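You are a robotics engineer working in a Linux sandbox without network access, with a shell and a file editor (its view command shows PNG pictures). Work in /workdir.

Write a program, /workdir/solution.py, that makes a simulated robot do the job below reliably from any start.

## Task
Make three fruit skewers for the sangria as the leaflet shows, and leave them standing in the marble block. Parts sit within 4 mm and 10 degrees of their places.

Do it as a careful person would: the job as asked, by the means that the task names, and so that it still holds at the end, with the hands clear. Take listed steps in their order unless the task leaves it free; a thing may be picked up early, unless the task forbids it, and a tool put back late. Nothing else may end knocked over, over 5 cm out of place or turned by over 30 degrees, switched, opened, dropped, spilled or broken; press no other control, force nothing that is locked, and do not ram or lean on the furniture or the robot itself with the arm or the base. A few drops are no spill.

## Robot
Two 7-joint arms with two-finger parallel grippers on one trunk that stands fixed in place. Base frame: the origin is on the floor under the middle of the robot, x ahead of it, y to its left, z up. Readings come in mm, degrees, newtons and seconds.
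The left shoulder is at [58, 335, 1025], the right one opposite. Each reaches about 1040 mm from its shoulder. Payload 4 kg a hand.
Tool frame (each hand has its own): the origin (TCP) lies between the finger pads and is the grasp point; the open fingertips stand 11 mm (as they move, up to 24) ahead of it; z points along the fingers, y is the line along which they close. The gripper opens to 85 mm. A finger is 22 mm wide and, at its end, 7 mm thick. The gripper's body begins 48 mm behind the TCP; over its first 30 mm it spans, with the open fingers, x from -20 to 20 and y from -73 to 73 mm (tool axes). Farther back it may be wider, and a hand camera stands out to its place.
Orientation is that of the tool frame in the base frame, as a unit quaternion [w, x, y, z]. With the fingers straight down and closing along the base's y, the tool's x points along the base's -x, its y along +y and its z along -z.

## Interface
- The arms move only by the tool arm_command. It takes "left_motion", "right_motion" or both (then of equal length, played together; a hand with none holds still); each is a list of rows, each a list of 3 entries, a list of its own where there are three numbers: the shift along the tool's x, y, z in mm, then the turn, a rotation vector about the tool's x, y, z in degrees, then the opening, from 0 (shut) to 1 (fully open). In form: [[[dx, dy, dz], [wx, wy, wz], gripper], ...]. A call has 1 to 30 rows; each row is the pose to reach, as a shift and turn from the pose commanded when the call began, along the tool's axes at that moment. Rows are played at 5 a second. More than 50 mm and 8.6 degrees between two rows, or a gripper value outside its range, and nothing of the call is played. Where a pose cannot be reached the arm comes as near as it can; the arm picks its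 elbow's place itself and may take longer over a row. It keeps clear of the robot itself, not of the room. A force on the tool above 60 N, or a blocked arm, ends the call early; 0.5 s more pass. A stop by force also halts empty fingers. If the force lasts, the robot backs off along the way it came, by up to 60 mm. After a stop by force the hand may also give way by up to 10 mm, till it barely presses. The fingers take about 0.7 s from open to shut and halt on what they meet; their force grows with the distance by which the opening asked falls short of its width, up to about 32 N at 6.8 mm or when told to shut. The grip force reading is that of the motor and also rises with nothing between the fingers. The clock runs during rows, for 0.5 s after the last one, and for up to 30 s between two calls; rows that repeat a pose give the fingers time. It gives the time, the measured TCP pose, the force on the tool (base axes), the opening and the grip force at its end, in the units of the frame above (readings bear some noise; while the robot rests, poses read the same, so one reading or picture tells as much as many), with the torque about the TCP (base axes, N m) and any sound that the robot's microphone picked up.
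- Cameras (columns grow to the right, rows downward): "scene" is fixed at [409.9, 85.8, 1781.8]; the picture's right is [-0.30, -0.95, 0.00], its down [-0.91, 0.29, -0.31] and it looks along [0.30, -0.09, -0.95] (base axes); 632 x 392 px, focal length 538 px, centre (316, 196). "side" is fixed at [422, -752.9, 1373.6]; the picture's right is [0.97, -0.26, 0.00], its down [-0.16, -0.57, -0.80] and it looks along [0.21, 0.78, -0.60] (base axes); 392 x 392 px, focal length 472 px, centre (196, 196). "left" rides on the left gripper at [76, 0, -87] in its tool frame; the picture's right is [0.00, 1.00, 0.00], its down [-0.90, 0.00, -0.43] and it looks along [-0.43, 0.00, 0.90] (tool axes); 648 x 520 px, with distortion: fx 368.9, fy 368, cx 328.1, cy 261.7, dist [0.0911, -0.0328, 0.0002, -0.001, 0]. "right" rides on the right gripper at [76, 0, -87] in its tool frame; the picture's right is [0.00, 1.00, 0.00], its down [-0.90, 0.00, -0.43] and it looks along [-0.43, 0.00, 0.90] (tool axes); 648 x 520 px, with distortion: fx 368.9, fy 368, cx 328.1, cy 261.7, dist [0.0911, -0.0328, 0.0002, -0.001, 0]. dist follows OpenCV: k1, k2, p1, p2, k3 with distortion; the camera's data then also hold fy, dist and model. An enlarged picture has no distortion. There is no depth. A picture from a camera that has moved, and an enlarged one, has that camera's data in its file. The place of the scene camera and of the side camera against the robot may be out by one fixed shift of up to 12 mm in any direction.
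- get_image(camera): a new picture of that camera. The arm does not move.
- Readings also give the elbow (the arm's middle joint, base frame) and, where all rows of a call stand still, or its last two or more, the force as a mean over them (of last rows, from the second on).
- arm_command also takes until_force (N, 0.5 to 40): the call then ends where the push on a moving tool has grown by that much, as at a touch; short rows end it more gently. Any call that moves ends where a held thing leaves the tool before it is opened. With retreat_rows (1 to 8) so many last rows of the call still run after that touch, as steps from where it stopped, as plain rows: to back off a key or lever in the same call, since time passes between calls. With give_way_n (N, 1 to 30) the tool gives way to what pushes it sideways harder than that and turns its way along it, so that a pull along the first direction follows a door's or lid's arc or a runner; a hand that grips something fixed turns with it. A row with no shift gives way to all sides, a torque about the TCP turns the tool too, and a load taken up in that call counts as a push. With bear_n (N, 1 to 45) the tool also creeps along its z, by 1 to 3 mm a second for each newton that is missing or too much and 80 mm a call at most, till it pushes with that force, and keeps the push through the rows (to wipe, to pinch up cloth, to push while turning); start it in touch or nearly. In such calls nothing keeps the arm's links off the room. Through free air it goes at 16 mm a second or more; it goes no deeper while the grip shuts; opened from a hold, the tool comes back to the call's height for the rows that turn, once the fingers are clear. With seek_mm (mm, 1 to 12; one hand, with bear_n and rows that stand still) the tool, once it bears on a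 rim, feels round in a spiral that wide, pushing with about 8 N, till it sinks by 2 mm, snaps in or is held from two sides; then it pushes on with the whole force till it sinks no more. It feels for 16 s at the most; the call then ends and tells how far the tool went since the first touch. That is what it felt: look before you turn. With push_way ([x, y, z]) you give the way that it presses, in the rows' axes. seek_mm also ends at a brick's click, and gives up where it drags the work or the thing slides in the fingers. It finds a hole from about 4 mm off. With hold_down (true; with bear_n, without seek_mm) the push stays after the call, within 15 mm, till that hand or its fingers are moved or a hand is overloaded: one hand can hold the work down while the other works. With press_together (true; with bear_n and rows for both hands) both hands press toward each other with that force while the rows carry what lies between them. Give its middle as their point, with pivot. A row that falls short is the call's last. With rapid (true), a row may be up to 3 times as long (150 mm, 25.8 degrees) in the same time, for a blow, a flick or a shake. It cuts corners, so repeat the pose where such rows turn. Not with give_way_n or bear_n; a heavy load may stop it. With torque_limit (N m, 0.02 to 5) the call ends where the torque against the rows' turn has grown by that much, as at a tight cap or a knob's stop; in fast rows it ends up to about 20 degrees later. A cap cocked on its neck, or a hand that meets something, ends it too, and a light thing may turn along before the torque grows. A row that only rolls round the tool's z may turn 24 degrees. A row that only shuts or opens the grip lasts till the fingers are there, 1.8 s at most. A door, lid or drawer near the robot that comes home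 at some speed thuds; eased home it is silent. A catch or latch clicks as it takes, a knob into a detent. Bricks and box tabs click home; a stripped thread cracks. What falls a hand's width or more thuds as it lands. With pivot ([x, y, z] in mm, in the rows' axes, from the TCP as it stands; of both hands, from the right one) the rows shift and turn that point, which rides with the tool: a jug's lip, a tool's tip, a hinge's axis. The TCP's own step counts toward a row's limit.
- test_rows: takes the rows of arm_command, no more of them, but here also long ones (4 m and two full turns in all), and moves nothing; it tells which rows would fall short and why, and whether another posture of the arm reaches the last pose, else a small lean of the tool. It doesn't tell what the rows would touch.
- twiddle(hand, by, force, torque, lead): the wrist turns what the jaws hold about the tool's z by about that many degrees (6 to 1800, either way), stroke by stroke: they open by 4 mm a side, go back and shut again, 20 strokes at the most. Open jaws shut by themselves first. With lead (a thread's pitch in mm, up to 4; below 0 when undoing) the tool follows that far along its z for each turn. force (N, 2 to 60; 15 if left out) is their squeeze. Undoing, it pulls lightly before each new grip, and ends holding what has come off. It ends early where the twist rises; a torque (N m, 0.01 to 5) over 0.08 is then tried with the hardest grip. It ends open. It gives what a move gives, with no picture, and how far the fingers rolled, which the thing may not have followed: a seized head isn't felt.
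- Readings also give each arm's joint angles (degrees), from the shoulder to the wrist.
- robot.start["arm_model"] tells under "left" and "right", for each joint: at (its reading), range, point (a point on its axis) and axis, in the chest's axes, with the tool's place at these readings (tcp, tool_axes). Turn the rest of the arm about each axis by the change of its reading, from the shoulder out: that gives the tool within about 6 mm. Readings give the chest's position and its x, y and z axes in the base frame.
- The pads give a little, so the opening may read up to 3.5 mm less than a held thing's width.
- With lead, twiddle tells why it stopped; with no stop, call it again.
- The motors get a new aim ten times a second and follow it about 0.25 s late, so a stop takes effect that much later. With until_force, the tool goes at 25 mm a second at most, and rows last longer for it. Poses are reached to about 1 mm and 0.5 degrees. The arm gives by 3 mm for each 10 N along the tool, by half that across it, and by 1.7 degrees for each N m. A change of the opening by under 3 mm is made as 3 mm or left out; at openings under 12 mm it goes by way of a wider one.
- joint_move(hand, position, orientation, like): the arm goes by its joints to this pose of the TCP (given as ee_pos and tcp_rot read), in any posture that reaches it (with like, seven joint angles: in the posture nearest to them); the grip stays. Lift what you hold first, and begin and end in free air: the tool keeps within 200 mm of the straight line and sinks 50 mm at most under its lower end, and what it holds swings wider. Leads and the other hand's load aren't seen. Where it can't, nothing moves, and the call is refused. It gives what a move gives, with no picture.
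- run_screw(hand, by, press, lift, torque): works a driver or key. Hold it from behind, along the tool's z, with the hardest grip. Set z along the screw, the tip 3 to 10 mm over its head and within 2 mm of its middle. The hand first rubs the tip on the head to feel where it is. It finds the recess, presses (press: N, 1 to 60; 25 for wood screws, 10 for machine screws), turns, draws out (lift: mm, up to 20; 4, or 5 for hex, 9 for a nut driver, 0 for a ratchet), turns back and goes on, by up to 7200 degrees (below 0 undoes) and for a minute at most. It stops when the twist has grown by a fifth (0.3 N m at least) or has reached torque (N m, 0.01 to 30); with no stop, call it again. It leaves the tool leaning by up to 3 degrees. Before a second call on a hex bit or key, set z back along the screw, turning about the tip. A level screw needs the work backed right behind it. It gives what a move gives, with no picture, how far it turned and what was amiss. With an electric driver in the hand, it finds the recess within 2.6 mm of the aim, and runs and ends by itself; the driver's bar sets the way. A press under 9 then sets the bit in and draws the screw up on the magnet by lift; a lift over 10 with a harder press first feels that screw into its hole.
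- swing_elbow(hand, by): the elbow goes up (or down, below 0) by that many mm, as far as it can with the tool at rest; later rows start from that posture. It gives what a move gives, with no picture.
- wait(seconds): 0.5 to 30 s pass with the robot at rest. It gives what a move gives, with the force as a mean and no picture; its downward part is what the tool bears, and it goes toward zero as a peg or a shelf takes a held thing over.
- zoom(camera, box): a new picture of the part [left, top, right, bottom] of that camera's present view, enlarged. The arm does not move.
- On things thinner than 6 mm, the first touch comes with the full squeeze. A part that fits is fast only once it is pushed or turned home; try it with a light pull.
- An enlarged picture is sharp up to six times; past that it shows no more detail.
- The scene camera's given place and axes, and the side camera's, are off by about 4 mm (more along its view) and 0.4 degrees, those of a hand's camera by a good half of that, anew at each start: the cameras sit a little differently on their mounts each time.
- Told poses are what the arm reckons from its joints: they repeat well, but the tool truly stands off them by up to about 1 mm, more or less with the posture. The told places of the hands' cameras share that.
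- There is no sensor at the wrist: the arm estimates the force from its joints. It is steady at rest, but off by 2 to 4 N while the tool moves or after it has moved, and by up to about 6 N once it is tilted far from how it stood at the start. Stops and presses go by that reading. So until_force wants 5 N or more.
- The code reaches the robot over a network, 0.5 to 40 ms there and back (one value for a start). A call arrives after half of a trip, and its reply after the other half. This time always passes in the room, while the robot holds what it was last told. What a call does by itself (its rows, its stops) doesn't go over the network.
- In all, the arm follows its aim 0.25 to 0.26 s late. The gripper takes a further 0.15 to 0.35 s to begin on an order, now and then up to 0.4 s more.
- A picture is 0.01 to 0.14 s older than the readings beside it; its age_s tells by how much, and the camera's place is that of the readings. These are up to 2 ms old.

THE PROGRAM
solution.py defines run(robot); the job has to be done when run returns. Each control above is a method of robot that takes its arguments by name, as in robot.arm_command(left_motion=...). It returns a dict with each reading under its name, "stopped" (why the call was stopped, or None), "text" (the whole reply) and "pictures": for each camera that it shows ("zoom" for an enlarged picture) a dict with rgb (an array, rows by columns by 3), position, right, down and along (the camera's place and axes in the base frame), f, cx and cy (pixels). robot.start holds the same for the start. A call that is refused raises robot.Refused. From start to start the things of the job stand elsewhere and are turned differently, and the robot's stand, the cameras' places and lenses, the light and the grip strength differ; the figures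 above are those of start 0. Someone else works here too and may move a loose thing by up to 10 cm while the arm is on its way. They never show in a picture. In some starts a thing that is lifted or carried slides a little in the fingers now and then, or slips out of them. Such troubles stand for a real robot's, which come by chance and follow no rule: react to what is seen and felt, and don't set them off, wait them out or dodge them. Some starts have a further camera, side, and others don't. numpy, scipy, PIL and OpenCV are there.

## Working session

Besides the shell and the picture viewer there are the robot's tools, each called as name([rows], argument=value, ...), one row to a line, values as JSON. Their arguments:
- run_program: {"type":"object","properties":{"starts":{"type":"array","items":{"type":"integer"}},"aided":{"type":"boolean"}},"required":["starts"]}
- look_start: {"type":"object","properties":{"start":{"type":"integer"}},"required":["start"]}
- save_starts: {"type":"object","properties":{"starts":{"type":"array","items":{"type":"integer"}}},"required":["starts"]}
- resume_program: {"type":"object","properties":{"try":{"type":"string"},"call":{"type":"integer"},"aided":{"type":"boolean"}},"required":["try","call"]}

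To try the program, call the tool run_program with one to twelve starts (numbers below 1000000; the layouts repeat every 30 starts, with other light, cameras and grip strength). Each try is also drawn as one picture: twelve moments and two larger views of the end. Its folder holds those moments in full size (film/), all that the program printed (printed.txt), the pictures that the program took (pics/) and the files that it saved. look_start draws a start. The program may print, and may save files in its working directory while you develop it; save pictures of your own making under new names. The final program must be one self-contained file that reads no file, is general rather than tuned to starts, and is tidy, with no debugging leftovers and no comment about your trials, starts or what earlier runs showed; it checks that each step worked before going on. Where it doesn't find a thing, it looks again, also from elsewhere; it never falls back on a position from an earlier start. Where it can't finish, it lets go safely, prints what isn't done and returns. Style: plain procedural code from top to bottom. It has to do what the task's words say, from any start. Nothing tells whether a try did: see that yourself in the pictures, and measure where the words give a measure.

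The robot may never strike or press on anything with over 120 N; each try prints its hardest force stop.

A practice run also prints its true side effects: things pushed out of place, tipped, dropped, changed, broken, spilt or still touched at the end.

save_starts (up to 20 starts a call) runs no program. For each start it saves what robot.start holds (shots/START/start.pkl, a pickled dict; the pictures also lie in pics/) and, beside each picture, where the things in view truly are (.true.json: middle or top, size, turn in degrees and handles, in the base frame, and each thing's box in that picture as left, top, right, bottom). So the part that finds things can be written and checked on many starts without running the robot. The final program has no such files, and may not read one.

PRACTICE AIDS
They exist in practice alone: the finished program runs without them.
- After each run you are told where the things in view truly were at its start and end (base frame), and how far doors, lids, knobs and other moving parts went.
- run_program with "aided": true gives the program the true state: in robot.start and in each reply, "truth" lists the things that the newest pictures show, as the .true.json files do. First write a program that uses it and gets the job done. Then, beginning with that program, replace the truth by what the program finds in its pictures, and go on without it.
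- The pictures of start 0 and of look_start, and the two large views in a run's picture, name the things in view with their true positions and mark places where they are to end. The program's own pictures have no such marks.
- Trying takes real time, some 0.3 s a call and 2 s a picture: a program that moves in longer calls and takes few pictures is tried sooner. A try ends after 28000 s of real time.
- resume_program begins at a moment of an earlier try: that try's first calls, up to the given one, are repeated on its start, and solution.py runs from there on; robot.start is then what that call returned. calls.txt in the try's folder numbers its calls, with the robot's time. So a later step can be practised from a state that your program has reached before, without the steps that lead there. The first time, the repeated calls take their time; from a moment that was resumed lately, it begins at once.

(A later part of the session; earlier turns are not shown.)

run_program(starts=[49,61,62,63,65,70], aided=false)

```text
start 49: the program ran to its end; ended at 812 s after 493 calls; force stops 0; side effects: none; picture: runs/021_start49/film.png
truly, at the start (base frame, mm): marble block middle [742.0, -1.0, 759.0], turned -90.0 degrees; bamboo skewer middle [564.0, 11.0, 748.0], turned 89.0 degrees; orange wheel middle [768.0, -214.0, 755.0], turned 40.0 degrees; melon ball middle [585.0, 356.0, 761.0], turned 155.0 degrees; lemon wheel middle [757.0, 353.0, 755.0], turned -16.0 degrees; cored strawberry middle [597.0, -309.0, 764.0], turned -110.0 degrees; bamboo skewer middle [623.0, 1.0, 748.0], turned -96.0 degrees; orange wheel middle [592.0, -213.0, 755.0], turned -10.0 degrees; melon ball middle [668.0, 356.0, 761.0], turned -39.0 degrees; lemon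 wheel middle [669.0, 257.0, 755.0], turned -82.0 degrees; cored strawberry middle [586.0, 263.0, 764.0], turned 134.0 degrees; bamboo skewer middle [674.0, 12.0, 748.0], turned 94.0 degrees; orange wheel middle [682.0, -308.0, 755.0], turned -25.0 degrees; melon ball middle [755.0, 260.0, 761.0], turned 107.0 degrees; lemon wheel middle [683.0, -217.0, 755.0], turned 78.0 degrees; cored strawberry middle [767.0, -315.0, 764.0], turned -115.0 degrees
truly, at the end (base frame, mm): marble block middle [742.0, -1.0, 759.0], turned -90.0 degrees; bamboo skewer middle [742.0, -78.0, 840.0], turned -1.0 degrees; orange wheel middle [743.0, -2.0, 824.0], turned -10.0 degrees; melon ball middle [742.0, 79.0, 842.0], turned -156.0 degrees; lemon wheel middle [744.0, 78.0, 861.0], turned 34.0 degrees; cored strawberry middle [743.0, -1.0, 882.0], turned -161.0 degrees; bamboo skewer middle [743.0, 78.0, 840.0], turned 0.0 degrees; orange wheel middle [743.0, 77.0, 824.0], turned 1.0 degrees; melon ball middle [742.0, -1.0, 842.0], turned 11.0 degrees; lemon wheel middle [743.0, -1.0, 861.0], turned -26.0 degrees; cored strawberry middle [743.0, 77.0, 882.0], turned -176.0 degrees; bamboo skewer middle [743.0, -1.0, 840.0], turned 0.0 degrees; orange wheel middle [741.0, -79.0, 824.0], turned -83.0 degrees; melon ball middle [741.0, -78.0, 842.0], turned 157.0 degrees; lemon wheel middle [742.0, -78.0, 861.0], turned 26.0 degrees; cored strawberry middle [743.0, -78.0, 882.0], turned -164.0 degrees
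Setback with the orange for socket 1: the orange slipped out of the fingers.
Skewer 1 is done.
Skewer 2 is done.
Skewer 3 is done.

start 61: the program ran to its end; ended at 907 s after 536 calls; force stops 0; side effects: none; picture: runs/021_start61/film.png
truly, at the start (base frame, mm): marble block middle [749.0, -27.0, 759.0], turned -89.0 degrees; bamboo skewer middle [584.0, -24.0, 748.0], turned 90.0 degrees; orange wheel middle [763.0, -249.0, 755.0], turned 39.0 degrees; melon ball middle [606.0, 301.0, 761.0], turned 151.0 degrees; lemon wheel middle [777.0, 289.0, 755.0], turned -19.0 degrees; cored strawberry middle [590.0, -341.0, 764.0], turned -111.0 degrees; bamboo skewer middle [631.0, 35.0, 748.0], turned -95.0 degrees; orange wheel middle [587.0, -245.0, 755.0], turned -11.0 degrees; melon ball middle [689.0, 297.0, 761.0], turned -43.0 degrees; lemon wheel middle [684.0, 198.0, 755.0], turned -85.0 degrees; cored strawberry middle [601.0, 208.0, 764.0], turned 131.0 degrees; bamboo skewer middle [681.0, 10.0, 748.0], turned 86.0 degrees; orange wheel middle [675.0, -342.0, 755.0], turned -26.0 degrees; melon ball middle [770.0, 196.0, 761.0], turned 104.0 degrees; lemon wheel middle [678.0, -251.0, 755.0], turned 77.0 degrees; cored strawberry middle [759.0, -350.0, 764.0], turned -116.0 degrees
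truly, at the end (base frame, mm): marble block middle [749.0, -27.0, 759.0], turned -89.0 degrees; bamboo skewer middle [749.0, -28.0, 840.0], turned 1.0 degrees; orange wheel middle [749.0, -29.0, 824.0], turned -10.0 degrees; melon ball middle [747.0, 50.0, 842.0], turned -159.0 degrees; lemon wheel middle [747.0, 50.0, 861.0], turned 31.0 degrees; cored strawberry middle [749.0, -29.0, 882.0], turned -161.0 degrees; bamboo skewer middle [748.0, 50.0, 840.0], turned 1.0 degrees; orange wheel middle [747.0, 50.0, 824.0], turned -59.0 degrees; melon ball middle [748.0, -28.0, 842.0], turned 13.0 degrees; lemon wheel middle [748.0, -27.0, 861.0], turned -35.0 degrees; cored strawberry middle [747.0, 50.0, 882.0], turned -154.0 degrees; bamboo skewer middle [750.0, -106.0, 840.0], turned 1.0 degrees; orange wheel middle [750.0, -106.0, 824.0], turned -79.0 degrees; melon ball middle [750.0, -106.0, 842.0], turned 155.0 degrees; lemon wheel middle [750.0, -106.0, 861.0], turned 27.0 degrees; cored strawberry middle [751.0, -107.0, 882.0], turned -164.0 degrees
Setback with the strawberry for socket 1: the strawberry slipped out of the fingers.
Skewer 1 is done.
Skewer 2 is done.
Skewer 3 is done.

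start 62: the program ran to its end; ended at 781 s after 482 calls; force stops 0; side effects: none; picture: runs/021_start62/film.png
truly, at the start (base frame, mm): marble block middle [761.0, -11.0, 759.0], turned -91.0 degrees; bamboo skewer middle [584.0, -47.0, 748.0], turned 94.0 degrees; orange wheel middle [776.0, -242.0, 755.0], turned 34.0 degrees; melon ball middle [583.0, 284.0, 761.0], turned 155.0 degrees; lemon wheel middle [755.0, 283.0, 755.0], turned -16.0 degrees; cored strawberry middle [595.0, -318.0, 764.0], turned -116.0 degrees; bamboo skewer middle [635.0, 24.0, 748.0], turned -82.0 degrees; orange wheel middle [601.0, -222.0, 755.0], turned -16.0 degrees; melon ball middle [667.0, 285.0, 761.0], turned -39.0 degrees; lemon wheel middle [668.0, 187.0, 755.0], turned -82.0 degrees; cored strawberry middle [585.0, 191.0, 764.0], turned 135.0 degrees; bamboo skewer middle [687.0, 13.0, 748.0], turned 86.0 degrees; orange wheel middle [680.0, -327.0, 755.0], turned -31.0 degrees; melon ball middle [754.0, 190.0, 761.0], turned 107.0 degrees; lemon wheel middle [691.0, -237.0, 755.0], turned 72.0 degrees; cored strawberry middle [764.0, -342.0, 764.0], turned -121.0 degrees
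truly, at the end (base frame, mm): marble block middle [761.0, -11.0, 759.0], turned -91.0 degrees; bamboo skewer middle [761.0, -11.0, 840.0], turned -1.0 degrees; orange wheel middle [761.0, -10.0, 824.0], turned -18.0 degrees; melon ball middle [760.0, -11.0, 842.0], turned -156.0 degrees; lemon wheel middle [762.0, 67.0, 861.0], turned 33.0 degrees; cored strawberry middle [761.0, -11.0, 882.0], turned -166.0 degrees; bamboo skewer middle [760.0, -88.0, 840.0], turned -1.0 degrees; orange wheel middle [763.0, 67.0, 824.0], turned -67.0 degrees; melon ball middle [762.0, 68.0, 842.0], turned 11.0 degrees; lemon wheel middle [761.0, -11.0, 861.0], turned -32.0 degrees; cored strawberry middle [763.0, 67.0, 882.0], turned -176.0 degrees; bamboo skewer middle [763.0, 67.0, 840.0], turned -1.0 degrees; orange wheel middle [759.0, -88.0, 824.0], turned -84.0 degrees; melon ball middle [759.0, -89.0, 842.0], turned 158.0 degrees; lemon wheel middle [759.0, -88.0, 861.0], turned 19.0 degrees; cored strawberry middle [760.0, -88.0, 882.0], turned -172.0 degrees
Setback with the skewer for socket 3: no loose skewer is seen within reach.
Skewer 1 is done.
Skewer 2 is done.
Skewer 3 is done.

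start 63: the program ran to its end; ended at 1113 s after 684 calls; force stops 0; side effects: none; picture: runs/021_start63/film.png
truly, at the start (base frame, mm): marble block middle [782.0, -14.0, 759.0], turned -88.0 degrees; bamboo skewer middle [572.0, -17.0, 748.0], turned 103.0 degrees; orange wheel middle [763.0, -233.0, 755.0], turned 39.0 degrees; melon ball middle [605.0, 326.0, 761.0], turned 157.0 degrees; lemon wheel middle [777.0, 330.0, 755.0], turned -14.0 degrees; cored strawberry middle [589.0, -323.0, 764.0], turned -111.0 degrees; bamboo skewer middle [635.0, -43.0, 748.0], turned -92.0 degrees; orange wheel middle [588.0, -227.0, 755.0], turned -12.0 degrees; melon ball middle [689.0, 329.0, 761.0], turned -37.0 degrees; lemon wheel middle [693.0, 231.0, 755.0], turned -80.0 degrees; cored strawberry middle [610.0, 233.0, 764.0], turned 137.0 degrees; bamboo skewer middle [711.0, 48.0, 748.0], turned 91.0 degrees; orange wheel middle [674.0, -325.0, 755.0], turned -27.0 degrees; melon ball middle [779.0, 237.0, 761.0], turned 109.0 degrees; lemon wheel middle [678.0, -234.0, 755.0], turned 77.0 degrees; cored strawberry middle [759.0, -334.0, 764.0], turned -116.0 degrees
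truly, at the end (base frame, mm): marble block middle [782.0, -14.0, 759.0], turned -88.0 degrees; bamboo skewer middle [782.0, -13.0, 840.0], turned 1.0 degrees; orange wheel middle [781.0, -13.0, 824.0], turned -11.0 degrees; melon ball middle [781.0, -13.0, 842.0], turned -161.0 degrees; lemon wheel middle [780.0, 64.0, 861.0], turned 37.0 degrees; cored strawberry middle [782.0, -13.0, 882.0], turned -160.0 degrees; bamboo skewer middle [780.0, 65.0, 840.0], turned 1.0 degrees; orange wheel middle [780.0, 64.0, 824.0], turned -57.0 degrees; melon ball middle [783.0, -92.0, 842.0], turned -120.0 degrees; lemon wheel middle [782.0, -13.0, 861.0], turned -28.0 degrees; cored strawberry middle [780.0, 64.0, 882.0], turned -172.0 degrees; bamboo skewer middle [784.0, -92.0, 840.0], turned 2.0 degrees; orange wheel middle [784.0, -93.0, 824.0], turned -75.0 degrees; melon ball middle [779.0, 65.0, 842.0], turned 161.0 degrees; lemon wheel middle [784.0, -92.0, 861.0], turned 66.0 degrees; cored strawberry middle [784.0, -92.0, 882.0], turned 141.0 degrees
Setback with the melon for socket 1: the melon slipped out of the fingers.
Setback with the melon for socket 1: the melon slipped out of the fingers.
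Setback with the lemon for socket 3: the lemon slipped out of the fingers.
Setback with the strawberry for socket 3: the strawberry slipped out of the fingers.
Skewer 1 is done.
Skewer 2 is done.
Skewer 3 is done.

start 65: the program ran to its end; ended at 737 s after 457 calls; force stops 0; side effects: none; picture: runs/021_start65/film.png
truly, at the start (base frame, mm): marble block middle [761.0, -6.0, 759.0], turned -97.0 degrees; bamboo skewer middle [571.0, 22.0, 748.0], turned 104.0 degrees; orange wheel middle [773.0, -223.0, 755.0], turned 39.0 degrees; melon ball middle [604.0, 314.0, 761.0], turned 150.0 degrees; lemon wheel middle [775.0, 298.0, 755.0], turned -20.0 degrees; cored strawberry middle [599.0, -313.0, 764.0], turned -112.0 degrees; bamboo skewer middle [626.0, 18.0, 748.0], turned -92.0 degrees; orange wheel middle [598.0, -217.0, 755.0], turned -12.0 degrees; melon ball middle [687.0, 308.0, 761.0], turned -44.0 degrees; lemon wheel middle [680.0, 209.0, 755.0], turned -86.0 degrees; cored strawberry middle [598.0, 221.0, 764.0], turned 130.0 degrees; bamboo skewer middle [683.0, 18.0, 748.0], turned 88.0 degrees; orange wheel middle [684.0, -315.0, 755.0], turned -27.0 degrees; melon ball middle [766.0, 205.0, 761.0], turned 103.0 degrees; lemon wheel middle [688.0, -224.0, 755.0], turned 77.0 degrees; cored strawberry middle [769.0, -324.0, 764.0], turned -116.0 degrees
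truly, at the end (base frame, mm): marble block middle [761.0, -6.0, 759.0], turned -97.0 degrees; bamboo skewer middle [753.0, -83.0, 840.0], turned -7.0 degrees; orange wheel middle [761.0, -5.0, 824.0], turned -22.0 degrees; melon ball middle [770.0, 72.0, 842.0], turned -167.0 degrees; lemon wheel middle [770.0, 73.0, 861.0], turned 22.0 degrees; cored strawberry middle [761.0, -5.0, 882.0], turned -169.0 degrees; bamboo skewer middle [761.0, -5.0, 840.0], turned -7.0 degrees; orange wheel middle [769.0, 72.0, 824.0], turned -68.0 degrees; melon ball middle [761.0, -5.0, 842.0], turned 0.0 degrees; lemon wheel middle [761.0, -6.0, 861.0], turned -44.0 degrees; cored strawberry middle [770.0, 72.0, 882.0], turned 173.0 degrees; bamboo skewer middle [770.0, 72.0, 840.0], turned -7.0 degrees; orange wheel middle [753.0, -82.0, 824.0], turned -84.0 degrees; melon ball middle [752.0, -83.0, 842.0], turned 146.0 degrees; lemon wheel middle [753.0, -83.0, 861.0], turned 19.0 degrees; cored strawberry middle [753.0, -83.0, 882.0], turned -172.0 degrees
Skewer 1 is done.
Skewer 2 is done.
Skewer 3 is done.

start 70: the program ran to its end; ended at 771 s after 459 calls; force stops 0; side effects: none; picture: runs/021_start70/film.png
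truly, at the start (base frame, mm): marble block middle [756.0, -1.0, 759.0], turned -86.0 degrees; bamboo skewer middle [577.0, 21.0, 748.0], turned 84.0 degrees; orange wheel middle [776.0, -261.0, 755.0], turned 33.0 degrees; melon ball middle [605.0, 316.0, 761.0], turned 156.0 degrees; lemon wheel middle [777.0, 317.0, 755.0], turned -15.0 degrees; cored strawberry middle [594.0, -334.0, 764.0], turned -117.0 degrees; bamboo skewer middle [639.0, -24.0, 748.0], turned -90.0 degrees; orange wheel middle [601.0, -239.0, 755.0], turned -17.0 degrees; melon ball middle [688.0, 318.0, 761.0], turned -38.0 degrees; lemon wheel middle [691.0, 220.0, 755.0], turned -81.0 degrees; cored strawberry middle [608.0, 223.0, 764.0], turned 135.0 degrees; bamboo skewer middle [679.0, -30.0, 748.0], turned 86.0 degrees; orange wheel middle [679.0, -344.0, 755.0], turned -32.0 degrees; melon ball middle [777.0, 224.0, 761.0], turned 108.0 degrees; lemon wheel middle [691.0, -254.0, 755.0], turned 71.0 degrees; cored strawberry middle [762.0, -361.0, 764.0], turned -122.0 degrees
truly, at the end (base frame, mm): marble block middle [756.0, -1.0, 759.0], turned -86.0 degrees; bamboo skewer middle [761.0, -79.0, 840.0], turned 4.0 degrees; orange wheel middle [757.0, -1.0, 824.0], turned -14.0 degrees; melon ball middle [755.0, -1.0, 842.0], turned -151.0 degrees; lemon wheel middle [751.0, 76.0, 861.0], turned 39.0 degrees; cored strawberry middle [756.0, -1.0, 882.0], turned -163.0 degrees; bamboo skewer middle [756.0, -1.0, 840.0], turned 4.0 degrees; orange wheel middle [751.0, 77.0, 824.0], turned -63.0 degrees; melon ball middle [750.0, 77.0, 842.0], turned 17.0 degrees; lemon wheel middle [757.0, -1.0, 861.0], turned -26.0 degrees; cored strawberry middle [751.0, 77.0, 882.0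], turned -170.0 degrees; bamboo skewer middle [751.0, 77.0, 840.0], turned 4.0 degrees; orange wheel middle [761.0, -78.0, 824.0], turned -80.0 degrees; melon ball middle [761.0, -79.0, 842.0], turned 163.0 degrees; lemon wheel middle [762.0, -78.0, 861.0], turned 24.0 degrees; cored strawberry middle [761.0, -79.0, 882.0], turned -168.0 degrees
Skewer 1 is done.
Skewer 2 is done.
Skewer 3 is done.
```

View /workdir/runs/021_start63/film.png

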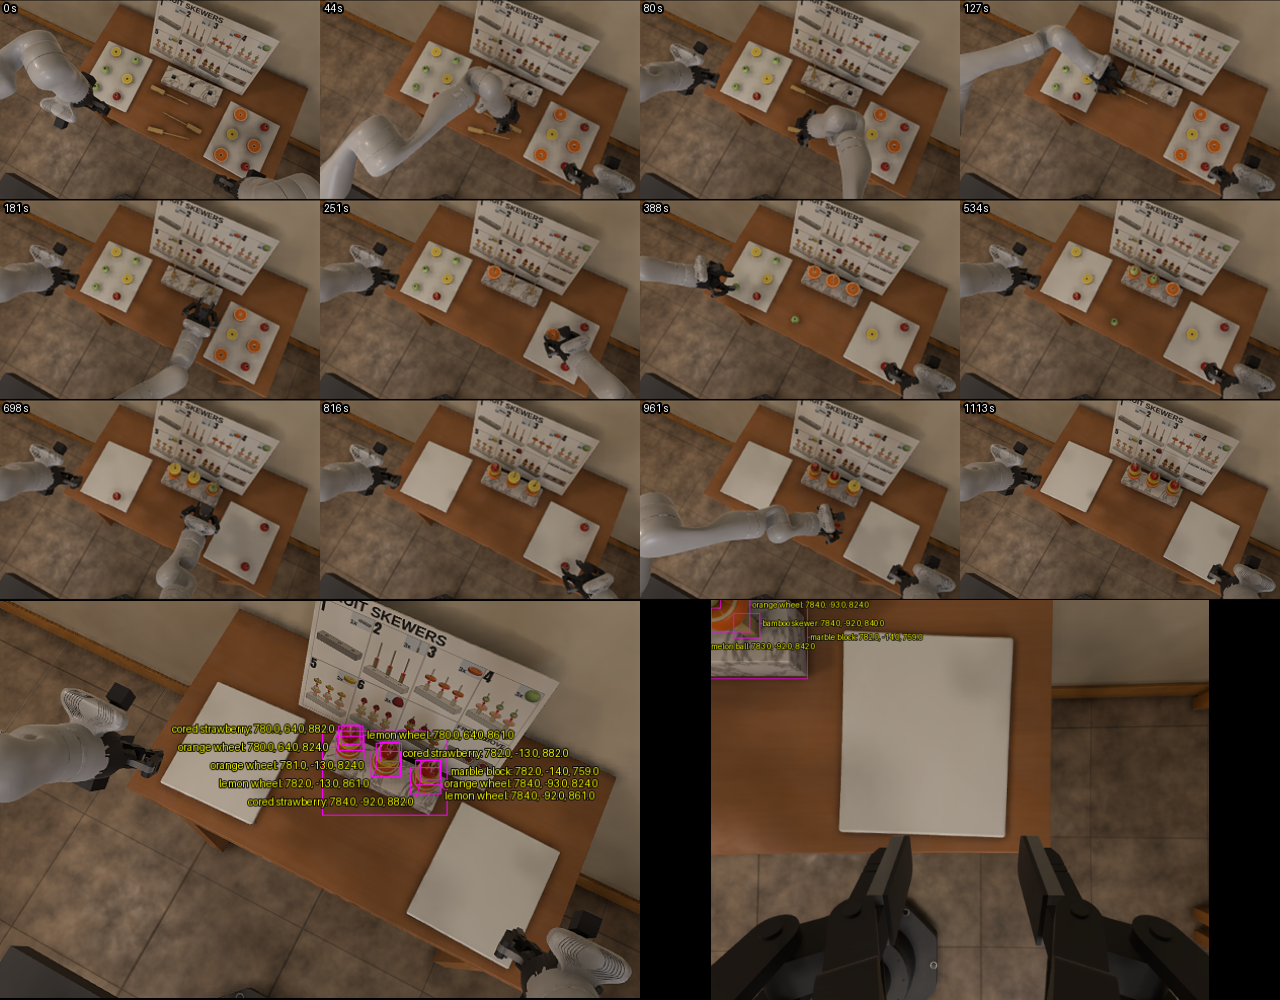

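```bash
cd /workdir; ls runs/021_start63; cat w/fin.py; cat w/x3.py; tail -5 runs/021_start63/calls.txt | cut -c1-200
```

```text
calls.txt
film
film.png
pics
printed.txt
solution.py
"""fin.py RUNS: final offsets from the sockets' axes, and the pin tips as seen"""
from rp import *
import glob
def final(run):
    L=load(run); T={}; seen=[]
    last=[e['r']['truth'] for e in L if e['t']=='call' and e['r'].get('truth') and sum(t['name'] in KIND and t['centre'][2]>815 for t in e['r']['truth'])>=13]
    for e in L:
        if e['t']=='fn' and e['name']=='fit_pin' and e['out'] is not None: seen.append(e['out'][:2]-e['args'][0][:2])
    if not last: return
    b=[t for t in last[-1] if 'block' in t['name']]
    if not b: return
    b=b[0]; S=[np.array(b['centre'])+k*78*M.heading(b['yaw']) for k in(-1,0,1)]
    off=[(round(min(M.apart(t['centre'],s) for s in S),1),KIND[t['name']],t['tilt']) for t in last[-1] if t['name'] in KIND and t['centre'][2]>815]
    print(run,len(off),max(off),'tip seen max',np.abs(seen).max(0),'mean',np.mean(seen,0))
for r in sys.argv[1].split(','):
    for d in sorted(glob.glob(f'/workdir/runs/{int(r):03d}_start*')): final(r+'.'+d.split('start')[1])

# ---- injected slips
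import random
P = dict(skewer=0.6, orange=0.2, melon=0.5, lemon=0.2, strawberry=0.5); BUDGET = dict(skewer=3, orange=1, melon=2, lemon=1, strawberry=2); SEED = 0
_command = command
def command(job, hand, rows, **options):
    load = job.load
    if not hasattr(job, "rng"): job.rng = random.Random(SEED + int(abs(job.robot.start["left_ee_pos"][0]) * 10) + int(job.robot.start["pictures"]["left"]["rgb"].sum())); job.budget = dict(BUDGET)
    if load and not hasattr(load, "due"):
        go = job.budget[load.kind] > 0 and job.rng.random() < P[load.kind]
        load.due = job.reply["time"] + job.rng.uniform(0, 10 if load.kind == "skewer" else 14) if go else 1e9
    if load and "bear_n" not in options and job.opening[hand] == 0:
        k = max(0, int((load.due - job.reply["time"]) / 0.2))
        if k < len(rows):
            rows = (list(rows) + [rows[-1]] * 2)[:min(k + 3, 30)]; k = min(k, len(rows) - 3)
            motion = [[list(a), list(b), (load.grasp.width + 10) / 85 if i == k else 0] for i, (a, b) in enumerate(rows)]
            motion[-1][:2] = motion[-2][:2]
            job.reply = job.robot.arm_command(**{hand + "_motion": motion}, **options)
            load.due = 1e9; job.budget[load.kind] -= 1
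            st = []; fr = sys._getframe(1)
            while fr and fr.f_code.co_name != "add_part" and fr.f_back: st.append(fr.f_code.co_name); fr = fr.f_back
            print(f"[{job.robot.n}] inject {load.kind} {'/'.join(x for x in st[::-1] if x not in ('g', 'move'))[:40]} {pose(job, hand)[0].round()} {yaw_and_tilt(job, hand).round()} op {job.reply[hand + '_opening']}")
            job.slipped, job.load = load, None
            raise Setback("injected")
    return _command(job, hand, rows, **options)
_print = print
def print(*a, **k):
    if not str(a[0]).endswith("injected."): _print(*(((f"[{LOG and max(e.get('n', 0) for e in LOG[-30:])}]",) if str(a[0]).startswith("Setb") else ()) + a), **k)
680 1104.6 s arm_command
681 1106.4 s arm_command
682 1106.4 s zoom
683 1109.6 s arm_command
684 1113.4 s joint_move
```

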